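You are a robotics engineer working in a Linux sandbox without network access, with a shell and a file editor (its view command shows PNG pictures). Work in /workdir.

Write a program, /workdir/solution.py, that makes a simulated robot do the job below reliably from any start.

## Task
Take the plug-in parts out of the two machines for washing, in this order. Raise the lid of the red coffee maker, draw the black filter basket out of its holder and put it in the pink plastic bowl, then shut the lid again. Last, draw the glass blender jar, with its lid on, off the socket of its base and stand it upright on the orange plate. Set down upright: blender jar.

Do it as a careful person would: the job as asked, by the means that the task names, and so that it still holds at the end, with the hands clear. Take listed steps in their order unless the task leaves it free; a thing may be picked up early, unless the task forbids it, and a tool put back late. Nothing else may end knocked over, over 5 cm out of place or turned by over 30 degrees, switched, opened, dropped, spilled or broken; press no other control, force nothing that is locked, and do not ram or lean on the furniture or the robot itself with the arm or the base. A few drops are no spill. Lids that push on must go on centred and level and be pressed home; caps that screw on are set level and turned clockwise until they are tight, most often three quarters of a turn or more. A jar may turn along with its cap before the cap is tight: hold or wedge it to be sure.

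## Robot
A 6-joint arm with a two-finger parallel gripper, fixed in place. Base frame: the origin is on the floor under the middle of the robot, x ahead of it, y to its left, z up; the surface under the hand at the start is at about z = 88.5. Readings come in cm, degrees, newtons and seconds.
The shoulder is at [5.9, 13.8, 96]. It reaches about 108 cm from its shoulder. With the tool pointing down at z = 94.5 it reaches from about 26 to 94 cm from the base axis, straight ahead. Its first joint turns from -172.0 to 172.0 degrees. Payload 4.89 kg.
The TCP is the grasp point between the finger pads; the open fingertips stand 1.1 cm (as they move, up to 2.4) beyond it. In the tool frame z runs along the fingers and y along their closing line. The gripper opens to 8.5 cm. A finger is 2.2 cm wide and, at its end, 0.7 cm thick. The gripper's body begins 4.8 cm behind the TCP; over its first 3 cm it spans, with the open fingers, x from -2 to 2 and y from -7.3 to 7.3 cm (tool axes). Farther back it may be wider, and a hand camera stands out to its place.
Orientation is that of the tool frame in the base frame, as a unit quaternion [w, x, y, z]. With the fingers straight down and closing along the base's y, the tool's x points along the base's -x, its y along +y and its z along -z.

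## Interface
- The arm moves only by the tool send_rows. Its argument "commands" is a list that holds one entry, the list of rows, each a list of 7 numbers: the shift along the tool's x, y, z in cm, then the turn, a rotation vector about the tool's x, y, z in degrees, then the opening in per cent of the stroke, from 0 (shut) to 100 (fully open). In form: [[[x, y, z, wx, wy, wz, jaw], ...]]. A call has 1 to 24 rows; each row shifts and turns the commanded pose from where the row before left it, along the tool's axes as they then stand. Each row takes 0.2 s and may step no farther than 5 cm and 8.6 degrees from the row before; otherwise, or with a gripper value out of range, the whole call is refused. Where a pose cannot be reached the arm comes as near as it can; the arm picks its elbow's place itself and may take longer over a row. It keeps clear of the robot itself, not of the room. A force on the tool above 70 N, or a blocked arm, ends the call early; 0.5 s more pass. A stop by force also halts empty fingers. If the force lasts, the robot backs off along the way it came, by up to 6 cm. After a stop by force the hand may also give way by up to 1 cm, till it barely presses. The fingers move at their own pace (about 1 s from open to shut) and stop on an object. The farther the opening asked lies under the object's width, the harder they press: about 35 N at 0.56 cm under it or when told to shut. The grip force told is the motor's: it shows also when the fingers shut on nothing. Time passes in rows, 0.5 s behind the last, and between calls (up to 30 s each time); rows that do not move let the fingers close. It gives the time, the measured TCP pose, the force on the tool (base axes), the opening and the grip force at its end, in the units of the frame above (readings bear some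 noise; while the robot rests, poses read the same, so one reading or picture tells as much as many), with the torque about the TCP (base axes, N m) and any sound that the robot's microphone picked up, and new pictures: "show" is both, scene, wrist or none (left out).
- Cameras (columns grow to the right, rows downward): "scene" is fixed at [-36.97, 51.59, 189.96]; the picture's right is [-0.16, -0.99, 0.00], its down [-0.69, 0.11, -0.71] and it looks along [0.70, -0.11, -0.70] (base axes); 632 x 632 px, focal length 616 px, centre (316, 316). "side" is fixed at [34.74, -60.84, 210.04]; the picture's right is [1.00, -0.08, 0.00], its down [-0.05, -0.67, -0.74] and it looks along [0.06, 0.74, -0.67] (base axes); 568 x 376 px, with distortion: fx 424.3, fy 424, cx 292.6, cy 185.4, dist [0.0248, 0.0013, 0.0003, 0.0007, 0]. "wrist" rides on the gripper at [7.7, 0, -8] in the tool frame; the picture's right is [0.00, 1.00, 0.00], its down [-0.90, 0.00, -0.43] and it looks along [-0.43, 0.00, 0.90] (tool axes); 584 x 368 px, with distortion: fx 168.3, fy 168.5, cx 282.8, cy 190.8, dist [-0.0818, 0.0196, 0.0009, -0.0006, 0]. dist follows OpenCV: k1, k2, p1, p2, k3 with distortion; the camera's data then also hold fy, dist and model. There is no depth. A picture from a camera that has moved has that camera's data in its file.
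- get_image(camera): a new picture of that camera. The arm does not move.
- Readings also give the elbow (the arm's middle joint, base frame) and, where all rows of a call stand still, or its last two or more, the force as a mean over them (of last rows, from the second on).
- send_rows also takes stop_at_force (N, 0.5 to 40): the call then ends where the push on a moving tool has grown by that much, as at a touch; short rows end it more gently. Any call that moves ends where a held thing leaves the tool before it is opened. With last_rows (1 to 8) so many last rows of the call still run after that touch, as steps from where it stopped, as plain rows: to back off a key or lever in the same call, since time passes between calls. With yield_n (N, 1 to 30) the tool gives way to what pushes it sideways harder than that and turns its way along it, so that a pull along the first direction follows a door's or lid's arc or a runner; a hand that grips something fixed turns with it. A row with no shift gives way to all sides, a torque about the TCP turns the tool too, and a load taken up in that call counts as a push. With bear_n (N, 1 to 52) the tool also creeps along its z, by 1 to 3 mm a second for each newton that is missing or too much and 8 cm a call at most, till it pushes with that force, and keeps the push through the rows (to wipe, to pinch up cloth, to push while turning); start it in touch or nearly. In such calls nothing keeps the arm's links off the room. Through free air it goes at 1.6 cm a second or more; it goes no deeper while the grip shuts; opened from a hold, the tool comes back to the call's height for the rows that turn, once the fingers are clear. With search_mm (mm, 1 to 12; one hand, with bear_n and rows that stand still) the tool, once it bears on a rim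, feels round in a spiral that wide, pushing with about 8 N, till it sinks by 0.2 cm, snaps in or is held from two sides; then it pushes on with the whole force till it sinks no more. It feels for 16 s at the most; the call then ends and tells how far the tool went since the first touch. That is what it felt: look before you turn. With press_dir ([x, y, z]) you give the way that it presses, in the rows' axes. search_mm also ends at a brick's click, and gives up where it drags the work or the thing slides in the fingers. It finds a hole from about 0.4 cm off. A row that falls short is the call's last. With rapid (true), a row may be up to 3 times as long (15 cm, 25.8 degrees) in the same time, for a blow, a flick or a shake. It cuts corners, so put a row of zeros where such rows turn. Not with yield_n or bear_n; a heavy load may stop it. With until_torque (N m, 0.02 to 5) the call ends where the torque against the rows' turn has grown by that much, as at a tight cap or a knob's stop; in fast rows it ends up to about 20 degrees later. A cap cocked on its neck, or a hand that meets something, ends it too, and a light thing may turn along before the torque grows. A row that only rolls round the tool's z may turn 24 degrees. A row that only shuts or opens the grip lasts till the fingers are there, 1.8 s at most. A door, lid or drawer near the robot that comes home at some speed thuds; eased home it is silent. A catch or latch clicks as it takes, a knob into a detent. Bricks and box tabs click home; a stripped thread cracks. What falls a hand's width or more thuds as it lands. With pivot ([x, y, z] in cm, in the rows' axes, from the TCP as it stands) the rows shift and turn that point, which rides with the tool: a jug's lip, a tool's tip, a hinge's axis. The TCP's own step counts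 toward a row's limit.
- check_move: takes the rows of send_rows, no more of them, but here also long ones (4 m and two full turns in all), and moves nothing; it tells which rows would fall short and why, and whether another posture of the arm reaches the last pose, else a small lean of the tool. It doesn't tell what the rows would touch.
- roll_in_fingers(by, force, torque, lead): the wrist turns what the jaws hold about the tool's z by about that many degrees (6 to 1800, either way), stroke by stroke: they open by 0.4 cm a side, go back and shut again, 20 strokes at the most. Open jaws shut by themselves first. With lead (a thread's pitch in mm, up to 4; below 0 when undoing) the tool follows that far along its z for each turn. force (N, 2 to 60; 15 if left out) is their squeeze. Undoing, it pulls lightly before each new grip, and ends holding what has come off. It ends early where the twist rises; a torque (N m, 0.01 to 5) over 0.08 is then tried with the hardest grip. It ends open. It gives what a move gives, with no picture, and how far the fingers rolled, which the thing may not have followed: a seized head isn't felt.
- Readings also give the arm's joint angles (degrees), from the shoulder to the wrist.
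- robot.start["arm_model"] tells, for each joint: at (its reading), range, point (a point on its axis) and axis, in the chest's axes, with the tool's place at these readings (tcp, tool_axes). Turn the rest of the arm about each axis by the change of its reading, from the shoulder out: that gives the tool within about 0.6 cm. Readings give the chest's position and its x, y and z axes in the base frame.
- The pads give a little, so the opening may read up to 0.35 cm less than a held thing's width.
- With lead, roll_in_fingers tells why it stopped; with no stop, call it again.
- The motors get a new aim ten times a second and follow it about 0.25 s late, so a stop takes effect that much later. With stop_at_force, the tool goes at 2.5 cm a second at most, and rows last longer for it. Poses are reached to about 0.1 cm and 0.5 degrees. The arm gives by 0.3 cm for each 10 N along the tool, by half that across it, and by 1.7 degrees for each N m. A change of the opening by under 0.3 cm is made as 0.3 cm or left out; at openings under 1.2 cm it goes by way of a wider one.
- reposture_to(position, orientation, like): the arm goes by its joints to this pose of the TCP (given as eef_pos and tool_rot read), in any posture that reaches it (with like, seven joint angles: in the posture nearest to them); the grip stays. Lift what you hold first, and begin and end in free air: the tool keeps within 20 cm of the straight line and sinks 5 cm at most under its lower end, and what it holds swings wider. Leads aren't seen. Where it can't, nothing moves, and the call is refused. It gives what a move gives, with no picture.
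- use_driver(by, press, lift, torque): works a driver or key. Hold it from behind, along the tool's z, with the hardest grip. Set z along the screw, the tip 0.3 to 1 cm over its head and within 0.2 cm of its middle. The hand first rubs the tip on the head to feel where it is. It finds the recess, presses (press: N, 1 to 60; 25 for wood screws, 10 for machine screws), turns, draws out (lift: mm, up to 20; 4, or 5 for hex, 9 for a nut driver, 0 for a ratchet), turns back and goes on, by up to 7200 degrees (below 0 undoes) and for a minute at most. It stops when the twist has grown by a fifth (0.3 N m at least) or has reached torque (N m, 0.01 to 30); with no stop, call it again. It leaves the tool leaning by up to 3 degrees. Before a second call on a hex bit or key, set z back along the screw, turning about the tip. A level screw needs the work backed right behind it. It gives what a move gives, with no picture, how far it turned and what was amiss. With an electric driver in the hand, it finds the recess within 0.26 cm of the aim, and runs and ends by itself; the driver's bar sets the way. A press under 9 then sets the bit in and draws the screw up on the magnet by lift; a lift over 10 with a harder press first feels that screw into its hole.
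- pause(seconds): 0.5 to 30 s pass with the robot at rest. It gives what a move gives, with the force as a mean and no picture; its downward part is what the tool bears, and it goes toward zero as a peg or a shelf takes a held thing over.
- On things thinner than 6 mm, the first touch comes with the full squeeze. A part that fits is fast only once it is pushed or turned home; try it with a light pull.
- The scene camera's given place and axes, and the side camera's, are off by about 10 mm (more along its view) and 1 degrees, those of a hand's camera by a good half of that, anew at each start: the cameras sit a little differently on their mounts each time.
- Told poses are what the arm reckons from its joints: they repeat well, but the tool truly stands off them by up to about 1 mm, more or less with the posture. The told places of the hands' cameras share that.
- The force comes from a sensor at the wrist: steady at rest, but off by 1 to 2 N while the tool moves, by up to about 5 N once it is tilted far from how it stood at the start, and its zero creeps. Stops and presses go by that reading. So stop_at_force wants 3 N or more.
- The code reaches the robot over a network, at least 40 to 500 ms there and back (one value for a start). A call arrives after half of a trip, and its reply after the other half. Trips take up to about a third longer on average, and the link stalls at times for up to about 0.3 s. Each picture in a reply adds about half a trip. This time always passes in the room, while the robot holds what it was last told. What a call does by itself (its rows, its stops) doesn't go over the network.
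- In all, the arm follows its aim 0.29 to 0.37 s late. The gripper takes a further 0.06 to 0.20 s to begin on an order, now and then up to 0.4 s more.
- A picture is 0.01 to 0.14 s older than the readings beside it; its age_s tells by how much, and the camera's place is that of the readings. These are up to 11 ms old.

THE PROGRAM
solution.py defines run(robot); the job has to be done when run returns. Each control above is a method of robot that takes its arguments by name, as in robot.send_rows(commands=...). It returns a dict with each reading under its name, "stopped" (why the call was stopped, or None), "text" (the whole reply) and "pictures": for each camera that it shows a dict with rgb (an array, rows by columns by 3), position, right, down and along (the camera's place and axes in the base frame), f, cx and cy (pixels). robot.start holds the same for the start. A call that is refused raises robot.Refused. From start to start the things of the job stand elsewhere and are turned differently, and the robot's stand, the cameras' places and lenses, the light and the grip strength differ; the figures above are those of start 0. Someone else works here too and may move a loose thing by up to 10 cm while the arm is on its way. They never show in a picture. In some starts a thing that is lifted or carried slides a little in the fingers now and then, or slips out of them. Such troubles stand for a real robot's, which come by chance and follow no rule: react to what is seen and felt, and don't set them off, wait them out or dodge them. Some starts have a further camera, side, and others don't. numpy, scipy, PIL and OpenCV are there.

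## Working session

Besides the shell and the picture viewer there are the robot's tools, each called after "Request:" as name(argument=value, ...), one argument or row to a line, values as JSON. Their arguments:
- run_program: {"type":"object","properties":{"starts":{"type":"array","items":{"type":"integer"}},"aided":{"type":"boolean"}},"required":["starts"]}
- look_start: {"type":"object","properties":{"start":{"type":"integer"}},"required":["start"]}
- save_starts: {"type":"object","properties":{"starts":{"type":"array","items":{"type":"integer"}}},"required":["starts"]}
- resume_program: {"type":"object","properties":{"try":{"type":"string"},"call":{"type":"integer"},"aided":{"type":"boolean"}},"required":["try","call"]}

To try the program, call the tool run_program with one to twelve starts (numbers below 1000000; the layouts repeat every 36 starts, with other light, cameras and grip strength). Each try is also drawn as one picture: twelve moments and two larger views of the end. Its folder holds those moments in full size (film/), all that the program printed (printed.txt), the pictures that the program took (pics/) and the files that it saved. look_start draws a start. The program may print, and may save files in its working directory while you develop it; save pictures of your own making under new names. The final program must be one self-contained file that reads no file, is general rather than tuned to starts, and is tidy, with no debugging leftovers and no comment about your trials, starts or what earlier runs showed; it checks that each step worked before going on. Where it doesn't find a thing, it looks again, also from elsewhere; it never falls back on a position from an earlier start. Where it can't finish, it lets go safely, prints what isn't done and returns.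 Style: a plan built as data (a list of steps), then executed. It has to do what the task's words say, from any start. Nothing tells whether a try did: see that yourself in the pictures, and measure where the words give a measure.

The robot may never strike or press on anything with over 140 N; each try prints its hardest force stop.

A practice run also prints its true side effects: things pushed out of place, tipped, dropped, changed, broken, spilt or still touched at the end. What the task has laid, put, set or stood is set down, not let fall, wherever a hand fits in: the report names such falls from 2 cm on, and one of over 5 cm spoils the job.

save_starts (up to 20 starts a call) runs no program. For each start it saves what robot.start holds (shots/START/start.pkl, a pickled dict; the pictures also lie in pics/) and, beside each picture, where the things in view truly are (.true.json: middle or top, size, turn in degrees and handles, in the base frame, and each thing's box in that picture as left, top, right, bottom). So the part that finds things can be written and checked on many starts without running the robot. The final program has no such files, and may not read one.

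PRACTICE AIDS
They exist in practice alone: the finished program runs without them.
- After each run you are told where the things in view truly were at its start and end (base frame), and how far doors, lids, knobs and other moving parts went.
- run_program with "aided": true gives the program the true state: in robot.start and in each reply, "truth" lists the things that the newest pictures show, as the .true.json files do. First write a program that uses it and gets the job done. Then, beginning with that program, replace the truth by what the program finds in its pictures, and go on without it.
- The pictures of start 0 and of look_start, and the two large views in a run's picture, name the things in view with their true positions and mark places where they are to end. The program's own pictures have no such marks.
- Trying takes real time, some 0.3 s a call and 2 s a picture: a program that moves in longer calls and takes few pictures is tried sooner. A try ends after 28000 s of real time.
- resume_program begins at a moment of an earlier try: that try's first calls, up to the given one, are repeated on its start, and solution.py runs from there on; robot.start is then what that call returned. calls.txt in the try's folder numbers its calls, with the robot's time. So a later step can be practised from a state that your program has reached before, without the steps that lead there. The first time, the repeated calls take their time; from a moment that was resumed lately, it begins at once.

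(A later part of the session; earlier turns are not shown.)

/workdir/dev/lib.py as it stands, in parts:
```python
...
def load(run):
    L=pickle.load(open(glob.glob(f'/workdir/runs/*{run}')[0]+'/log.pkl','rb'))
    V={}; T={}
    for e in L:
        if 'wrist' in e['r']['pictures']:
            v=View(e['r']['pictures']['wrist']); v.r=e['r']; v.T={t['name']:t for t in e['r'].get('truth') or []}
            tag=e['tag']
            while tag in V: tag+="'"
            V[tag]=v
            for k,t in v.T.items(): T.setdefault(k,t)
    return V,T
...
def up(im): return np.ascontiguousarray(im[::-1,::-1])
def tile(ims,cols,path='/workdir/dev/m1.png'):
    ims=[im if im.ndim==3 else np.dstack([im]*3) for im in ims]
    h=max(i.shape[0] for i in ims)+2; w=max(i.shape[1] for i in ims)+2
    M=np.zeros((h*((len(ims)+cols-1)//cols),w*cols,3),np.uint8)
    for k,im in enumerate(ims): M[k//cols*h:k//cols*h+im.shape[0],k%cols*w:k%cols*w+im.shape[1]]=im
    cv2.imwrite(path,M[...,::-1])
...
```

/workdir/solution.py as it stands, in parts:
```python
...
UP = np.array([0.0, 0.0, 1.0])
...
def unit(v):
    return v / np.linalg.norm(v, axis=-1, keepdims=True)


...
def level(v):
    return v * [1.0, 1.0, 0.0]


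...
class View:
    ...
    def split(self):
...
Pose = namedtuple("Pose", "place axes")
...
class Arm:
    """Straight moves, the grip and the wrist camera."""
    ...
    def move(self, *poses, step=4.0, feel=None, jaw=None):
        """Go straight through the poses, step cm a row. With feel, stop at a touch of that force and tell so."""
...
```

Request:
run_program(
  starts=[0,10,3,20],
  aided=true,
)

```text
start 0: the program ran to its end; ended at 129 s after 58 calls; force stops 0; side effects: none; picture: runs/009_start0/film.png
truly, at the start (base frame, cm): coffee maker lid middle [73.4, 54.7, 120.2], turned to 8.8 degrees (shut 0.0, open 82.0); filter basket middle [71.4, 52.3, 113.0], turned -39.0 degrees; plastic bowl middle [56.7, 11.6, 91.8], turned -127.0 degrees; blender jar middle [39.7, 92.4, 113.8], turned 153.0 degrees; plastic plate middle [17.1, 51.8, 89.5], turned -154.0 degrees; crockery cupboard middle door middle [43.7, 38.4, 178.5], turned to 70.0 degrees (shut 0.0, open 100.0)
truly, at the end (base frame, cm): coffee maker lid middle [78.2, 60.6, 128.0], turned to 79.2 degrees (shut 0.0, open 82.0); filter basket middle [56.7, 11.7, 94.1], turned -37.0 degrees; plastic bowl middle [56.7, 11.6, 91.8], turned -127.0 degrees; blender jar middle [39.7, 92.4, 113.8], turned 153.0 degrees; plastic plate middle [17.1, 51.8, 89.5], turned -154.0 degrees; squeezer arm middle [90.2, 57.2, 124.7], turned to 0.0 degrees (shut 0.0, open 130.0); lime squeezer middle [91.4, 58.4, 124.5], turned -135.0 degrees; coffee carafe middle [68.3, 53.0, 99.6], turned 166.0 degrees; side plate middle [61.1, 70.4, 156.1], turned 45.0 degrees; bowl middle [89.1, 36.1, 158.5], turned 45.0 degrees; side plate middle [61.2, 70.4, 156.9], turned 45.0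 degrees; coffee maker middle [72.8, 54.0, 103.3], turned -39.0 degrees; side plate middle [61.2, 70.3, 157.7], turned 45.0 degrees; bowl middle [89.1, 36.1, 160.7], turned 45.0 degrees; side plate middle [61.2, 70.4, 158.6], turned 45.0 degrees; side plate middle [61.2, 70.3, 159.4], turned 45.0 degrees
truly, parts that move: coffee maker lid turns from 0 (shut) to 82 (open) degrees: 8.8 at the start, 8.8 to 79.2 on the way, 79.2 at the end; crockery cupboard middle door turns from 0 (shut) to 100 (open) degrees: 70 at the start, 70 to 70 on the way, 70 at the end; coffee maker switch slides from 0 (shut) to 3 (open) mm: -0 at the start, -0 to -0 on the way, -0 at the end; squeezer arm turns from 0 (shut) to 130 (open) degrees: 0 at the start, 0 to 0 on the way, 0 at the end; sandwich maker lid turns from 0 (shut) to 100 (open) degrees: -0 at the start, -0 to -0 on the way, -0 at the end; cutlery chest upper drawer slides from 0 (shut) to 380 (open) mm: 0 at the start, 0 to 0 on the way, 0 at the end
Done: find the machines, the bowl and the plate
Done: measure the coffee maker
Done: raise the coffee maker's lid
put the filter basket in the bowl: the check shows that it did not work
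put the filter basket in the bowl: the basket's bail is not to be seen in the holder
put the filter basket in the bowl: the basket's bail is not to be seen in the holder
put the filter basket in the bowl: the basket's bail is not to be seen in the holder
Not done: put the filter basket in the bowl; shut the coffee maker's lid; find the plate again; stand the blender jar on the plate

start 10: the program ran to its end; ended at 121 s after 58 calls; force stops 0; side effects: none; picture: runs/009_start10/film.png
truly, at the start (base frame, cm): coffee maker lid middle [80.6, -18.2, 120.2], turned to 8.8 degrees (shut 0.0, open 82.0); filter basket middle [77.5, -18.5, 113.0], turned -84.0 degrees; plastic bowl middle [47.4, -34.0, 91.8], turned 67.0 degrees; blender jar middle [83.4, 32.3, 113.8], turned 108.0 degrees; plastic plate middle [48.4, -4.9, 89.5], turned -157.0 degrees; moka pot top middle [83.2, 5.2, 102.9], turned -30.0 degrees; coffee carafe middle [75.8, -15.8, 99.6], turned 121.0 degrees; moka pot middle [81.5, 6.2, 92.5], turned -30.0 degrees; coffee maker switch middle [68.8, -17.0, 90.3], slid to -0.0 (shut 0.0, open 0.3); coffee maker middle [79.7, -18.3, 103.3], turned -84.0 degrees; blender dial middle [76.8, 28.2, 94.9], turned to 0.0 degrees (shut 0.0, open 120.0); strainer middle [94.5, 2.1, 119.7], turned -90.0 degrees; blender rotor middle [84.0, 30.5, 105.5], turned to 0.0 degrees (shut 0.0, open 360.0); strainer middle [94.6, 17.1, 119.1], turned -90.0 degrees; blender base middle [84.0, 30.5, 95.8], turned -72.0 degrees; blender lid middle [84.0, 30.5, 126.4], turned -72.0 degrees
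truly, at the end (base frame, cm): coffee maker lid middle [88.1, -17.4, 128.0], turned to 79.4 degrees (shut 0.0, open 82.0); filter basket middle [47.4, -34.1, 94.1], turned -84.0 degrees; plastic bowl middle [47.4, -34.0, 91.8], turned 67.0 degrees; blender jar middle [83.4, 32.3, 113.8], turned 108.0 degrees; plastic plate middle [48.4, -4.9, 89.5], turned -157.0 degrees; squeezer arm middle [94.2, -28.3, 124.7], turned to 0.0 degrees (shut 0.0, open 130.0); lime squeezer middle [95.9, -28.3, 124.5], turned 180.0 degrees; coffee carafe middle [75.8, -15.8, 99.6], turned 121.0 degrees; bowl middle [78.5, -42.5, 158.5], turned 0.0 degrees; side plate middle [83.0, 1.5, 156.1], turned 0.0 degrees; side plate middle [83.0, 1.5, 156.9], turned 0.0 degrees; coffee maker middle [79.7, -18.3, 103.3], turned -84.0 degrees; side plate middle [83.0, 1.5, 157.7], turned 0.0 degrees; bowl middle [78.5, -42.5, 160.7], turned 0.0 degrees; side plate middle [83.0, 1.6, 158.6], turned 0.0 degrees; side plate middle [83.0, 1.5, 159.4], turned 0.0 degrees
truly, parts that move: coffee maker lid turns from 0 (shut) to 82 (open) degrees: 8.8 at the start, 8.8 to 79.5 on the way, 79.4 at the end; coffee maker switch slides from 0 (shut) to 3 (open) mm: -0 at the start, -0 to -0 on the way, -0 at the end; blender dial turns from 0 (shut) to 120 (open) degrees: 0 at the start, 0 to 0 on the way, 0 at the end; blender rotor turns from 0 (shut) to 360 (open) degrees: 0 at the start, 0 to 0 on the way, 0 at the end; microwave power dial turns from 0 (shut) to 140 (open) degrees: 0 at the start, 0 to 0 on the way, 0 at the end; microwave time dial turns from 0 (shut) to 240 (open) degrees: -0 at the start, -0 to -0 on the way, -0 at the end; microwave door turns from 0 (shut) to 95 (open) degrees: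 0 at the start, 0 to 0 on the way, 0 at the end; microwave start button slides from 0 (shut) to 3 (open) mm: -0 at the start, -0 to -0 on the way, -0 at the end
Done: find the machines, the bowl and the plate
Done: measure the coffee maker
Done: raise the coffee maker's lid
put the filter basket in the bowl: the check shows that it did not work
put the filter basket in the bowl: the basket's bail is not to be seen in the holder
put the filter basket in the bowl: the basket's bail is not to be seen in the holder
put the filter basket in the bowl: the basket's bail is not to be seen in the holder
Not done: put the filter basket in the bowl; shut the coffee maker's lid; find the plate again; stand the blender jar on the plate

start 3: the program ran to its end; ended at 140 s after 58 calls; force stops 0; side effects: none; picture: runs/009_start3/film.png
truly, at the start (base frame, cm): coffee maker lid middle [76.9, 44.1, 120.2], turned to 8.8 degrees (shut 0.0, open 82.0); filter basket middle [74.9, 41.7, 113.0], turned -39.0 degrees; plastic bowl middle [54.0, 11.0, 91.8], turned -103.0 degrees; blender jar middle [43.3, 81.8, 113.8], turned 153.0 degrees; plastic plate middle [21.6, 55.2, 89.5], turned -5.0 degrees
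truly, at the end (base frame, cm): coffee maker lid middle [81.6, 50.0, 128.0], turned to 79.0 degrees (shut 0.0, open 82.0); filter basket middle [54.0, 11.1, 94.1], turned -38.0 degrees; plastic bowl middle [54.0, 11.1, 91.8], turned -103.0 degrees; blender jar middle [43.3, 81.8, 113.8], turned 153.0 degrees; plastic plate middle [21.6, 55.2, 89.5], turned -5.0 degrees; squeezer arm middle [93.7, 46.6, 124.7], turned to 0.0 degrees (shut 0.0, open 130.0); lime squeezer middle [94.9, 47.8, 124.5], turned -135.0 degrees; coffee carafe middle [71.8, 42.5, 99.6], turned 166.0 degrees; bowl middle [92.6, 25.5, 158.5], turned 45.0 degrees; side plate middle [64.7, 59.8, 156.1], turned 45.0 degrees; side plate middle [64.7, 59.8, 156.9], turned 45.0 degrees; coffee maker middle [76.3, 43.4, 103.3], turned -39.0 degrees; side plate middle [64.7, 59.8, 157.7], turned 45.0 degrees; bowl middle [92.6, 25.5, 160.7], turned 45.0 degrees; side plate middle [64.7, 59.8, 158.6], turned 45.0 degrees; side plate middle [64.7, 59.8, 159.4], turned 45.0 degrees
truly, parts that move: coffee maker lid turns from 0 (shut) to 82 (open) degrees: 8.8 at the start, 8.8 to 79 on the way, 79 at the end; coffee maker switch slides from 0 (shut) to 3 (open) mm: -0 at the start, -0 to -0 on the way, -0 at the end; squeezer arm turns from 0 (shut) to 130 (open) degrees: 0 at the start, 0 to 0 on the way, 0 at the end; sandwich maker lid turns from 0 (shut) to 100 (open) degrees: -0 at the start, -0 to -0 on the way, -0 at the end; cutlery chest upper drawer slides from 0 (shut) to 380 (open) mm: 0 at the start, 0 to 0 on the way, 0 at the end
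Done: find the machines, the bowl and the plate
Done: measure the coffee maker
Done: raise the coffee maker's lid
put the filter basket in the bowl: the check shows that it did not work
put the filter basket in the bowl: the basket's bail is not to be seen in the holder
put the filter basket in the bowl: the basket's bail is not to be seen in the holder
put the filter basket in the bowl: the basket's bail is not to be seen in the holder
Not done: put the filter basket in the bowl; shut the coffee maker's lid; find the plate again; stand the blender jar on the plate

start 20: the program ran to its end; ended at 112 s after 54 calls; force stops 0; side effects: none; picture: runs/009_start20/film.png
truly, at the start (base frame, cm): coffee maker lid middle [47.7, -66.3, 120.2], turned to 8.8 degrees (shut 0.0, open 82.0); filter basket middle [45.2, -64.3, 113.0], turned -129.0 degrees; plastic bowl middle [19.0, -50.0, 91.8], turned -114.0 degrees; blender jar middle [85.3, -32.6, 113.8], turned 63.0 degrees; plastic plate middle [56.1, -19.3, 89.5], turned 153.0 degrees; microwave door middle [86.9, 8.3, 102.5], turned to 0.0 degrees (shut 0.0, open 95.0)
truly, at the end (base frame, cm): coffee maker lid middle [53.6, -71.1, 128.0], turned to 79.7 degrees (shut 0.0, open 82.0); filter basket middle [19.1, -50.1, 94.1], turned -129.0 degrees; plastic bowl middle [19.0, -50.0, 91.8], turned -115.0 degrees; blender jar middle [85.3, -32.6, 113.8], turned 63.0 degrees; plastic plate middle [56.1, -19.3, 89.5], turned 153.0 degrees; squeezer arm middle [50.1, -83.1, 124.7], turned to 0.0 degrees (shut 0.0, open 130.0); lime squeezer middle [51.4, -84.3, 124.5], turned 135.0 degrees; coffee carafe middle [46.0, -61.2, 99.6], turned 76.0 degrees; bowl middle [29.0,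 -82.0, 158.5], turned -45.0 degrees; side plate middle [63.3, -54.1, 156.9], turned -45.0 degrees; side plate middle [63.3, -54.1, 157.7], turned -45.0 degrees; coffee maker middle [47.0, -65.7, 103.3], turned -129.0 degrees; side plate middle [63.4, -54.1, 158.6], turned -45.0 degrees; bowl middle [29.0, -82.0, 160.7], turned -45.0 degrees; side plate middle [63.3, -54.1, 159.4], turned -45.0 degrees; strainer middle [71.8, -61.8, 119.7], turned -135.0 degrees
truly, parts that move: coffee maker lid turns from 0 (shut) to 82 (open) degrees: 8.8 at the start, 8.8 to 79.7 on the way, 79.7 at the end; microwave door turns from 0 (shut) to 95 (open) degrees: 0 at the start, 0 to 0 on the way, 0 at the end; microwave power dial turns from 0 (shut) to 140 (open) degrees: 0 at the start, 0 to 0 on the way, 0 at the end; microwave time dial turns from 0 (shut) to 240 (open) degrees: -0 at the start, -0 to -0 on the way, -0 at the end; blender dial turns from 0 (shut) to 120 (open) degrees: 0 at the start, 0 to 0 on the way, 0 at the end; blender rotor turns from 0 (shut) to 360 (open) degrees: 0 at the start, 0 to 0 on the way, 0 at the end; oven knob turns from 0 (shut) to 190 (open) degrees: 0 at the start, 0 to 0 on the way, 0 at the end; coffee maker switch slides from 0 (shut) to 3 (open) mm: -0 at the start, -0 to -0 on the way, -0 at the end
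Done: find the machines, the bowl and the plate
Done: measure the coffee maker
Done: raise the coffee maker's lid
put the filter basket in the bowl: the arm fell short of its goal
put the filter basket in the bowl: the basket's bail is not to be seen in the holder
put the filter basket in the bowl: the basket's bail is not to be seen in the holder
put the filter basket in the bowl: the basket's bail is not to be seen in the holder
Not done: put the filter basket in the bowl; shut the coffee maker's lid; find the plate again; stand the blender jar on the plate
```

```bash
cd /workdir; sed -n '1,200p' runs/009_start10/trace.txt | grep -v TRUE | cut -c1-170 | sed -n '7,75p'; echo; grep -n -A12 "move_basket" runs/009_start20/trace.txt | grep -v TRUE | cut -c1-190 | tail -22
```

```text
7 14s send_rows<move<look p[45.82 -33.46 133.07] F[0.3 0.1 0.0] M[0.01 0.03 -0.07] w8.53 q[-66 -23 114 151 66 -12]   
8 15s send_rows<look<survey p[45.83 -33.43 133.06] F[0.59 0.12 0.15] M[0.03 0.06 -0.07] w8.53 q[-66 -23 114 152 66 -12]   
9 17s send_rows<move<look p[45.84 -18.61 119.94] F[0.1 -0.3 0.7] M[0.04 0.04 0.03] w8.53 q[-47 -21 106 103 83 14]   
10 18s send_rows<look<survey p[45.84 -18.64 119.95] F[0.1 -0.64 0.49] M[0.07 0.03 0.04] w8.53 q[-47 -21 106 103 83 14]   
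11 23s send_rows<move<look p[45.67 18.56 119.96] F[0.3 -0.8 -0.2] M[0.1 0.03 0.05] w8.53 q[3 -22 106 103 83 -56]   
12 24s send_rows<look<survey p[45.68 18.55 119.98] F[0.63 -0.77 -0.13] M[0.1 0.13 0.08] w8.53 q[3 -22 106 103 82 -56]   
      = mount_offset  [0.56 -0.25 0.19 -0.06 0.03 -0.13]
      = locate holder_shape ([77.21 -18.11 0.00] 0.81)
      = locate blender_shape ([84.29 30.83 0.00] 0.92)
      = locate bowl_shape ([47.51 -33.81 0.00] 1.00)
      = locate plate_shape ([48.59 -4.91 0.00] 0.85)
13 29s send_rows<move<measure_coffee_maker p[54.46 -12.35 124.93] F[0.9 -0.2 -0.2] M[-0.02 0.07 -0.01] w8.53 q[-38 -23 113 132 73 -18]   
14 30s send_rows<move<look p[59.56 -5.07 129.51] F[0.2 -0.1 0.3] M[0.02 0.05 0.0] w8.53 q[-11 -13 105 143 111 16]   
15 31s send_rows<look<measure_coffee_maker p[59.55 -5.09 129.49] F[0.25 -0.36 0.3] M[0.04 0.06 0.01] w8.53 q[-11 -13 105 143 110 16]   
      = locate holder_shape ([77.02 -18.04 0.00] 0.83)
16 34s send_rows<move<look p[55.34 -22.17 129.61] F[1.3 -0.9 -0.8] M[0.04 0.03 0.11] w8.53 q[-60 -15 101 111 40 -60]   
17 34s send_rows<look<measure_coffee_maker p[55.34 -22.13 129.59] F[1.33 -0.42 -0.53] M[0.0 -0.03 0.04] w8.53 q[-60 -15 101 111 40 -60]   
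      = locate holder_shape ([77.41 -18.33 0.00] 0.91)
18 36s send_rows<move<look p[56.06 -12.84 129.48] F[0.3 -0.7 0.6] M[0.04 0.09 0.05] w8.53 q[-39 -22 112 140 70 -15]   
19 37s send_rows<look<measure_coffee_maker p[56.07 -12.88 129.45] F[0.72 -0.96 0.05] M[0.05 0.05 0.07] w8.53 q[-39 -22 112 140 70 -15]   
      = locate holder_shape ([77.29 -18.36 0.00] 0.90)
      = mount_offset  [0.57 -0.23 0.24 0.09 -0.01 -0.10]
      = locate holder_shape ([77.35 -18.38 0.00] 0.90)
      = logo_side  (187.81 0.92)
20 40s send_rows<move<look p[63.49 -20.27 126.0] F[0.9 -0.8 -0.4] M[0.0 0.01 0.08] w8.53 q[-49 -7 109 151 46 -31]   
21 41s send_rows<look<measure_coffee_maker p[63.49 -20.27 125.99] F[1.09 -0.49 -0.38] M[0.0 0.05 0.09] w8.53 q[-49 -7 109 152 46 -31]   
      = locate holder_shape ([77.42 -18.42 0.00] 0.92)
      = logo_side  (-172.06 0.95)
22 43s send_rows<move<raise_lid p[62.54 -20.15 117.4] F[1.4 -0.8 -0.2] M[-0.02 0.02 0.09] w0.00 q[-52 5 126 206 39 -13]   
23 46s send_rows<move<raise_lid p[66.7 -19.52 117.51] F[1.2 -1.2 -0.8] M[-0.02 -0.08 0.15] w0.00 q[-47 10 121 207 44 -10] feel6  
24 57s send_rows<move<raise_lid p[83.23 -17.27 137.02] F[0.6 -1.5 -0.2] M[-0.03 -0.02 0.1] w0.00 q[-32 19 79 176 59 -6] feel10  
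25 58s send_rows<move<raise_lid p[79.25 -17.83 137.03] F[1.5 -0.8 -0.6] M[0.0 -0.04 0.09] w0.00 q[-35 14 85 177 56 -7]   
26 60s send_rows<move<look p[65.62 -19.97 136.1] F[1.8 -0.6 -0.7] M[0.01 -0.05 0.06] w8.48 q[-50 -1 104 179 36 -12]   
27 61s send_rows<look<see_lid p[65.61 -20.0 136.12] F[1.82 -0.67 -0.57] M[0.0 -0.06 0.08] w8.48 q[-50 -1 104 178 36 -12]   
      = lid  (80.63 -0.33 0.51)
28 64s send_rows<move<look p[77.34 -18.43 124.44] F[0.7 -1.0 0.0] M[0.05 0.08 0.1] w8.48 q[-33 14 75 122 65 -34]   
29 64s send_rows<look<draw_basket p[77.36 -18.45 124.43] F[0.67 -0.88 -0.05] M[0.02 0.02 0.06] w8.48 q[-33 14 75 122 65 -34]   
      = bail_lie  (95.68 0.75)
30 69s send_rows<move<draw_basket p[74.89 -18.72 121.74] F[1.0 -0.1 0.4] M[-0.03 0.15 0.01] w2.51 q[-33 14 73 111 71 55]   
31 71s send_rows<move<draw_basket p[76.98 -18.54 118.3] F[0.6 -0.6 -0.2] M[0.04 0.04 0.05] w2.51 q[-31 17 75 116 72 56] feel6  
32 73s send_rows<grip<draw_basket p[76.98 -18.53 118.3] F[0.54 -0.57 0.18] M[0.01 0.05 0.05] w0.57 q[-31 17 75 116 72 57]   
33 78s send_rows<move<draw_basket p[74.18 -18.87 129.83] F[1.2 -0.4 -1.1] M[0.0 0.04 0.05] w0.57 q[-38 7 83 132 55 59] feel10  
34 80s send_rows<move<draw_basket p[59.79 -20.9 129.87] F[0.9 -0.9 -0.6] M[0.03 0.08 0.11] w0.57 q[-53 -10 98 120 47 44]   
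35 84s send_rows<move<look p[47.79 -41.82 118.32] F[1.2 -0.4 -0.7] M[0.01 0.14 0.04] w0.57 q[-70 2 88 97 61 15]   
36 85s send_rows<look<find p[47.8 -41.81 118.33] F[1.19 -0.32 -0.47] M[0.02 0.12 0.03] w0.57 q[-70 3 88 97 61 15]   
      = locate bowl_shape ([47.43 -33.73 0.00] 1.00)
37 86s send_rows<move<lower_basket p[47.05 -33.88 113.21] F[0.7 -0.9 -0.4] M[0.08 0.07 0.06] w0.57 q[-68 -7 105 107 61 19]   
38 88s send_rows<move<look p[46.92 -33.72 107.34] F[1.0 -0.6 -0.3] M[0.03 0.14 0.05] w0.57 q[-68 -5 112 115 61 18]   
39 89s send_rows<look<find p[46.92 -33.71 107.34] F[0.76 -0.37 -0.25] M[0.0 0.09 0.03] w0.57 q[-68 -5 112 115 61 18]   
      = locate bowl_shape ([47.33 -34.13 0.00] 0.78)
40 90s send_rows<move<lower_basket p[46.82 -34.22 107.24] F[0.6 -0.2 -0.8] M[-0.01 0.05 0.0] w0.57 q[-68 -5 112 116 61 18]   
41 93s send_rows<move<lower_basket p[46.85 -34.15 101.75] F[1.0 -0.8 -0.5] M[0.06 0.12 0.08] w0.57 q[-68 -2 117 124 61 18] feel4  
42 96s send_rows<move<lower_basket p[46.92 -34.2 99.45] F[0.6 -0.4 0.5] M[0.01 0.06 0.04] w0.57 q[-68 0 119 127 61 18] feel3 stopped in row 11: the force on the tool chan
43 97s send_rows<grip<move_basket p[46.92 -34.19 99.44] F[0.77 -0.37 -0.14] M[-0.01 0.11 0.03] w2.59 q[-68 0 119 127 61 18]   
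44 99s send_rows<move<move_basket p[44.93 -34.5 102.91] F[0.8 -0.2 -0.6] M[-0.02 0.06 0.0] w2.59 q[-71 -4 117 120 61 15] feel4  
45 101s send_rows<move<look p[43.94 -39.63 111.97] F[0.2 -0.6 -0.8] M[0.05 -0.03 0.01] w2.59 q[-74 -2 102 104 60 11]   
46 102s send_rows<look<basket_is_in_bowl p[43.94 -39.62 111.96] F[0.55 -0.37 -0.65] M[0.0 0.04 0.01] w2.59 q[-74 -2 102 104 60 11]   
      = locate basket_shape ([47.95 -33.50 0.00] 0.37)
      = locate bowl_shape ([47.61 -33.92 0.00] 0.15)
47 103s send_rows<move<look p[43.94 -39.72 120.04] F[0.7 -0.3 -0.9] M[0.0 0.01 0.01] w2.59 q[-74 -3 90 92 60 11]   
48 104s send_rows<look<basket_is_in_bowl p[43.94 -39.74 120.03] F[0.57 -0.48 -0.6] M[0.04 0.02 0.03] w2.59 q[-74 -3 90 92 60 11]   
      = locate basket_shape ([48.11 -33.59 0.00] 0.42)
      = locate bowl_shape ([47.53 -33.95 0.00] 0.30)
49 106s send_rows<move<basket_is_in_bowl p[43.87 -39.64 120.05] F[1.2 -0.8 -0.4] M[0.07 0.12 0.06] w2.59 q[-74 -3 90 92 60 11]   
50 110s send_rows<move<look p[77.48 -18.45 124.47] F[0.7 -1.1 -0.3] M[0.08 0.03 0.09] w8.53 q[-33 14 75 122 65 -34]   
51 111s send_rows<look<draw_basket p[77.47 -18.45 124.51] F[0.56 -1.11 -0.07] M[0.09 0.03 0.1] w8.53 q[-33 14 75 122 65 -34]   
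      = bail_lie  (39.00 0.16)
52 112s send_rows<move<draw_basket p[65.52 -20.06 130.99] F[1.5 -0.7 -0.2] M[0.01 0.09 0.09] w8.53 q[-47 -4 96 134 46 -38]   
53 114s send_rows<move<look p[77.43 -18.41 124.46] F[0.9 -0.5 0.3] M[0.0 0.11 0.05] w8.53 q[-33 14 75 121 65 -34]   

70:43 94s send_rows<grip<move_basket p[18.73 -49.85 99.43] F[0.53 -0.52 1.07] M[0.1 0.09 -0.01] w2.59 q[-104 -4 125 134 63 28]   
71:44 96s send_rows<move<move_basket p[17.14 -48.62 102.88] F[0.9 -0.8 0.0] M[0.08 0.06 -0.04] w2.59 q[-107 -9 123 126 62 25] feel4  
72-45 98s send_rows<move<look p[16.32 -49.19 104.62] F[1.2 -0.6 -0.1] M[0.05 0.09 -0.05] w2.59 q[-108 -9 121 123 62 24]   
73-46 102s send_rows<move<look p[45.16 -64.47 124.47] F[0.8 -1.2 0.7] M[0.15 0.07 0.02] w8.52 q[-77 16 72 122 66 -31]   
74-47 103s send_rows<look<draw_basket p[45.14 -64.46 124.45] F[0.77 -0.86 0.85] M[0.11 0.05 -0.01] w8.52 q[-77 16 72 122 66 -31]   
77-      = bail_lie  (165.26 0.02)
78-48 104s send_rows<move<draw_basket p[35.74 -57.0 131.12] F[2.1 -0.6 0.1] M[0.0 0.08 -0.16] w8.52 q[-90 -2 95 137 48 -34]   
79-49 106s send_rows<move<look p[45.17 -64.34 124.5] F[1.0 -0.8 0.0] M[0.03 0.06 -0.02] w8.52 q[-77 16 72 122 66 -32]   
80-50 107s send_rows<look<draw_basket p[45.17 -64.33 124.47] F[0.92 -0.62 0.2] M[0.02 0.08 -0.04] w8.52 q[-77 16 73 122 66 -32]   
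81-      = bail_lie  (165.00 0.05)
82-51 108s send_rows<move<draw_basket p[35.73 -57.05 131.05] F[1.8 -0.7 0.4] M[0.03 0.1 -0.1] w8.52 q[-90 -2 94 136 48 -34]   
83-52 110s send_rows<move<look p[45.18 -64.38 124.54] F[0.8 -0.6 0.4] M[0.05 0.08 -0.04] w8.52 q[-77 16 72 122 66 -32]   
```

```bash
cd /workdir; cat > dev/x5.py <<'EOF'

def run(robot):
    arm = Arm(robot); arm.jaw = 30
    axes = arm.pose.axes
    above = np.array([19.05,-50.05,0]) - 4 * unit(level(axes[:, 2])) - 5 * unit(level(axes[:, 0]))
    print(arm.pose.place, above)
    send = robot.send_rows
    class R:
        def send_rows(s, **k):
            print(np.round(k['commands'][0],2).tolist()); print(robot.check_move(commands=k['commands'])['text'])
            r = send(**k); print(r['text'][:200],'...',r['text'][-400:], r['stopped']); return r
    arm.robot = R()
    for i in range(2):
        try: arm.move(Pose(above + 112 * UP, axes))
        except Trouble as t: print(t)
EOF
cat src/[a-z]_*.py dev/x5.py > solution.py
cd dev; cat > sh.py <<'EOF'
import sys
from lib import *
# usage: sh.py cols width run:tag,tag run:tag
cols,W=int(sys.argv[1]),int(sys.argv[2]); ims=[]
for spec in sys.argv[3:]:
    run,tags=spec.split(':'); L=pickle.load(open(glob.glob(f'/workdir/runs/*{run}')[0]+'/log.pkl','rb'))
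    for t in tags.split(','):
        for e in L:
            if t==e['tag'] or (not t.isdigit() and t in e.get('where','')):
                for cam,p in e['r']['pictures'].items():
                    im=(255*(p['rgb']/255.)**.7).astype(np.uint8); im=up(im) if cam=='wrist' else im
                    im=cv2.resize(im,(W,int(W*im.shape[0]/im.shape[1])),interpolation=cv2.INTER_AREA if W<im.shape[1] else cv2.INTER_CUBIC)
                    cv2.putText(im,run.split('start')[-1]+':'+e['tag'],(3,14),0,.5,(255,255,0),1); ims.append(im)
tile(ims,cols)
EOF
python sh.py 3 480 009_start0:basket_is 009_start10:basket_is 009_start3:basket_is; grep -h "basket_shape" -A1 ../runs/009_*/trace.txt | grep locate
```

```text
      = locate basket_shape ([56.19 11.78 0.00] 0.51)
      = locate bowl_shape ([56.79 11.80 0.00] 0.18)
      = locate basket_shape ([56.63 12.03 0.00] 0.55)
      = locate bowl_shape ([56.73 11.82 0.00] 0.28)
      = locate basket_shape ([47.95 -33.50 0.00] 0.37)
      = locate bowl_shape ([47.61 -33.92 0.00] 0.15)
      = locate basket_shape ([48.11 -33.59 0.00] 0.42)
      = locate bowl_shape ([47.53 -33.95 0.00] 0.30)
      = locate basket_shape ([53.64 10.87 0.00] 0.39)
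      = locate bowl_shape ([54.05 11.24 0.00] 0.16)
      = locate basket_shape ([53.68 10.90 0.00] 0.33)
      = locate bowl_shape ([54.06 11.14 0.00] 0.36)
```

Request:
resume_program(
  try="009_start20",
  call=44,
)

```text
start 20: the program ran to its end; ended at 99 s after 4 calls; force stops 0; side effects: none; picture: runs/010_start20/film.png
truly, at the start (base frame, cm): coffee maker lid middle [47.7, -66.3, 120.2], turned to 8.8 degrees (shut 0.0, open 82.0); filter basket middle [45.2, -64.3, 113.0], turned -129.0 degrees; plastic bowl middle [19.0, -50.0, 91.8], turned -114.0 degrees; blender jar middle [85.3, -32.6, 113.8], turned 63.0 degrees; plastic plate middle [56.1, -19.3, 89.5], turned 153.0 degrees; microwave door middle [86.9, 8.3, 102.5], turned to 0.0 degrees (shut 0.0, open 95.0)
truly, at the end (base frame, cm): coffee maker lid middle [53.6, -71.1, 128.0], turned to 79.7 degrees (shut 0.0, open 82.0); filter basket middle [19.1, -50.1, 94.1], turned -129.0 degrees; plastic bowl middle [19.0, -50.0, 91.8], turned -115.0 degrees; blender jar middle [85.3, -32.6, 113.8], turned 63.0 degrees; plastic plate middle [56.1, -19.3, 89.5], turned 153.0 degrees; coffee maker switch middle [40.1, -57.1, 90.3], slid to -0.0 (shut 0.0, open 0.3); coffee carafe middle [46.0, -61.2, 99.6], turned 76.0 degrees; coffee maker middle [47.0, -65.7, 103.3], turned -129.0 degrees; cutlery chest upper drawer middle [6.3, -60.6, 66.4], slid to 0.0 (shut 0.0, open 38.0); sandwich maker lid middle [20.4, -91.1, 95.6], turned to -0.0 degrees (shut 0.0, open 100.0); sandwich maker switch middle [7.4, -90.8, 90.7], slid to -0.0 (shut 0.0, open 0.3); sandwich maker middle [20.4, -91.1, 91.6], turned -135.0 degrees
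truly, parts that move: coffee maker lid turns from 0 (shut) to 82 (open) degrees: 8.8 at the start, 8.8 to 79.7 on the way, 79.7 at the end; microwave door turns from 0 (shut) to 95 (open) degrees: 0 at the start, 0 to 0 on the way, 0 at the end; microwave power dial turns from 0 (shut) to 140 (open) degrees: 0 at the start, 0 to 0 on the way, 0 at the end; microwave time dial turns from 0 (shut) to 240 (open) degrees: -0 at the start, -0 to -0 on the way, -0 at the end; blender dial turns from 0 (shut) to 120 (open) degrees: 0 at the start, 0 to 0 on the way, 0 at the end; blender rotor turns from 0 (shut) to 360 (open) degrees: 0 at the start, 0 to 0 on the way, 0 at the end; oven knob turns from 0 (shut) to 190 (open) degrees: 0 at the start, 0 to 0 on the way, 0 at the end; coffee maker switch slides from 0 (shut) to 3 (open) mm: -0 at the start, -0 to -0 on the way, -0 at the end
[ 17.16 -48.61 102.88] [ 12.74753517 -51.48910406   0.        ]
[[-1.64, 1.07, -2.92, 0.0, 0.0, 0.0, 30.0], [-1.64, 1.07, -2.92, 0.0, 0.0, 0.0, 30.0], [-1.64, 1.07, -2.92, 0.0, 0.0, 0.0, 30.0]]
would fall short: row 1, 2, 3 (row 1: the arm would meet the robot's body; short by 1.6 cm and 0.0 degrees; no clear posture reaches the last pose from here; it does with the tool turned by [9.0, 12.0, 0.0] degrees about the base axes)
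t: 97.5
eef_pos: [16.34, -49.16, 104.56]
tool_rot: [0.232, 0.872, 0.415, 0.117]
wrist_force: [0.9, -1.1, -0.2]
moment: [0.11, 0.02, 0.0]
width: 2.59
finger_force: 0.0
joint angles: [-107.7, -9.2, 0.0, ...  2.59
finger_force: 0.0
joint angles: [-107.7, -9.2, 0.0, 120.7, 122.9, 61.9, 24.1]
elbow: [8.71, 6.2, 137.99]
out of reach, approached as far as the arm can: row 1 (row 1: the arm would meet the robot's body; short by 1.6 cm and 0.0 degrees)
joints allow a turn about the tool's z of: [150.0, -200.0]
chest position: [0.01, 0.0, 96.01]
chest axes: [[1.0, 0.0, 0.0], [0.0, 1.0, 0.0], [0.0, 0.0, 1.0]] None
the arm fell short of its goal
[[-1.33, 0.87, -2.38, 0.0, 0.0, 0.0, 30.0], [-1.33, 0.87, -2.38, 0.0, 0.0, 0.0, 30.0], [-1.33, 0.87, -2.38, 0.0, 0.0, 0.0, 30.0]]
would fall short: row 1, 2, 3 (row 1: the arm would meet the robot's body; short by 2.9 cm and 0.0 degrees; no clear posture reaches the last pose from here; it does with the tool turned by [9.0, 12.0, 0.0] degrees about the base axes)
t: 98.6
eef_pos: [16.35, -49.17, 104.54]
tool_rot: [0.232, 0.872, 0.415, 0.117]
wrist_force: [1.2, -1.2, -0.1]
moment: [0.11, 0.08, -0.01]
width: 2.59
finger_force: 0.0
joint angles: [-107.7, -9.1, 0. ...  2.59
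finger_force: 0.0
joint angles: [-107.7, -9.1, 0.0, 120.8, 122.9, 61.9, 24.2]
elbow: [8.71, 6.2, 137.99]
out of reach, approached as far as the arm can: row 1 (row 1: the arm would meet the robot's body; short by 2.9 cm and 0.0 degrees)
joints allow a turn about the tool's z of: [150.0, -200.0]
chest position: [0.01, 0.0, 96.01]
chest axes: [[1.0, 0.0, 0.0], [0.0, 1.0, 0.0], [0.0, 0.0, 1.0]] None
the arm fell short of its goal
```

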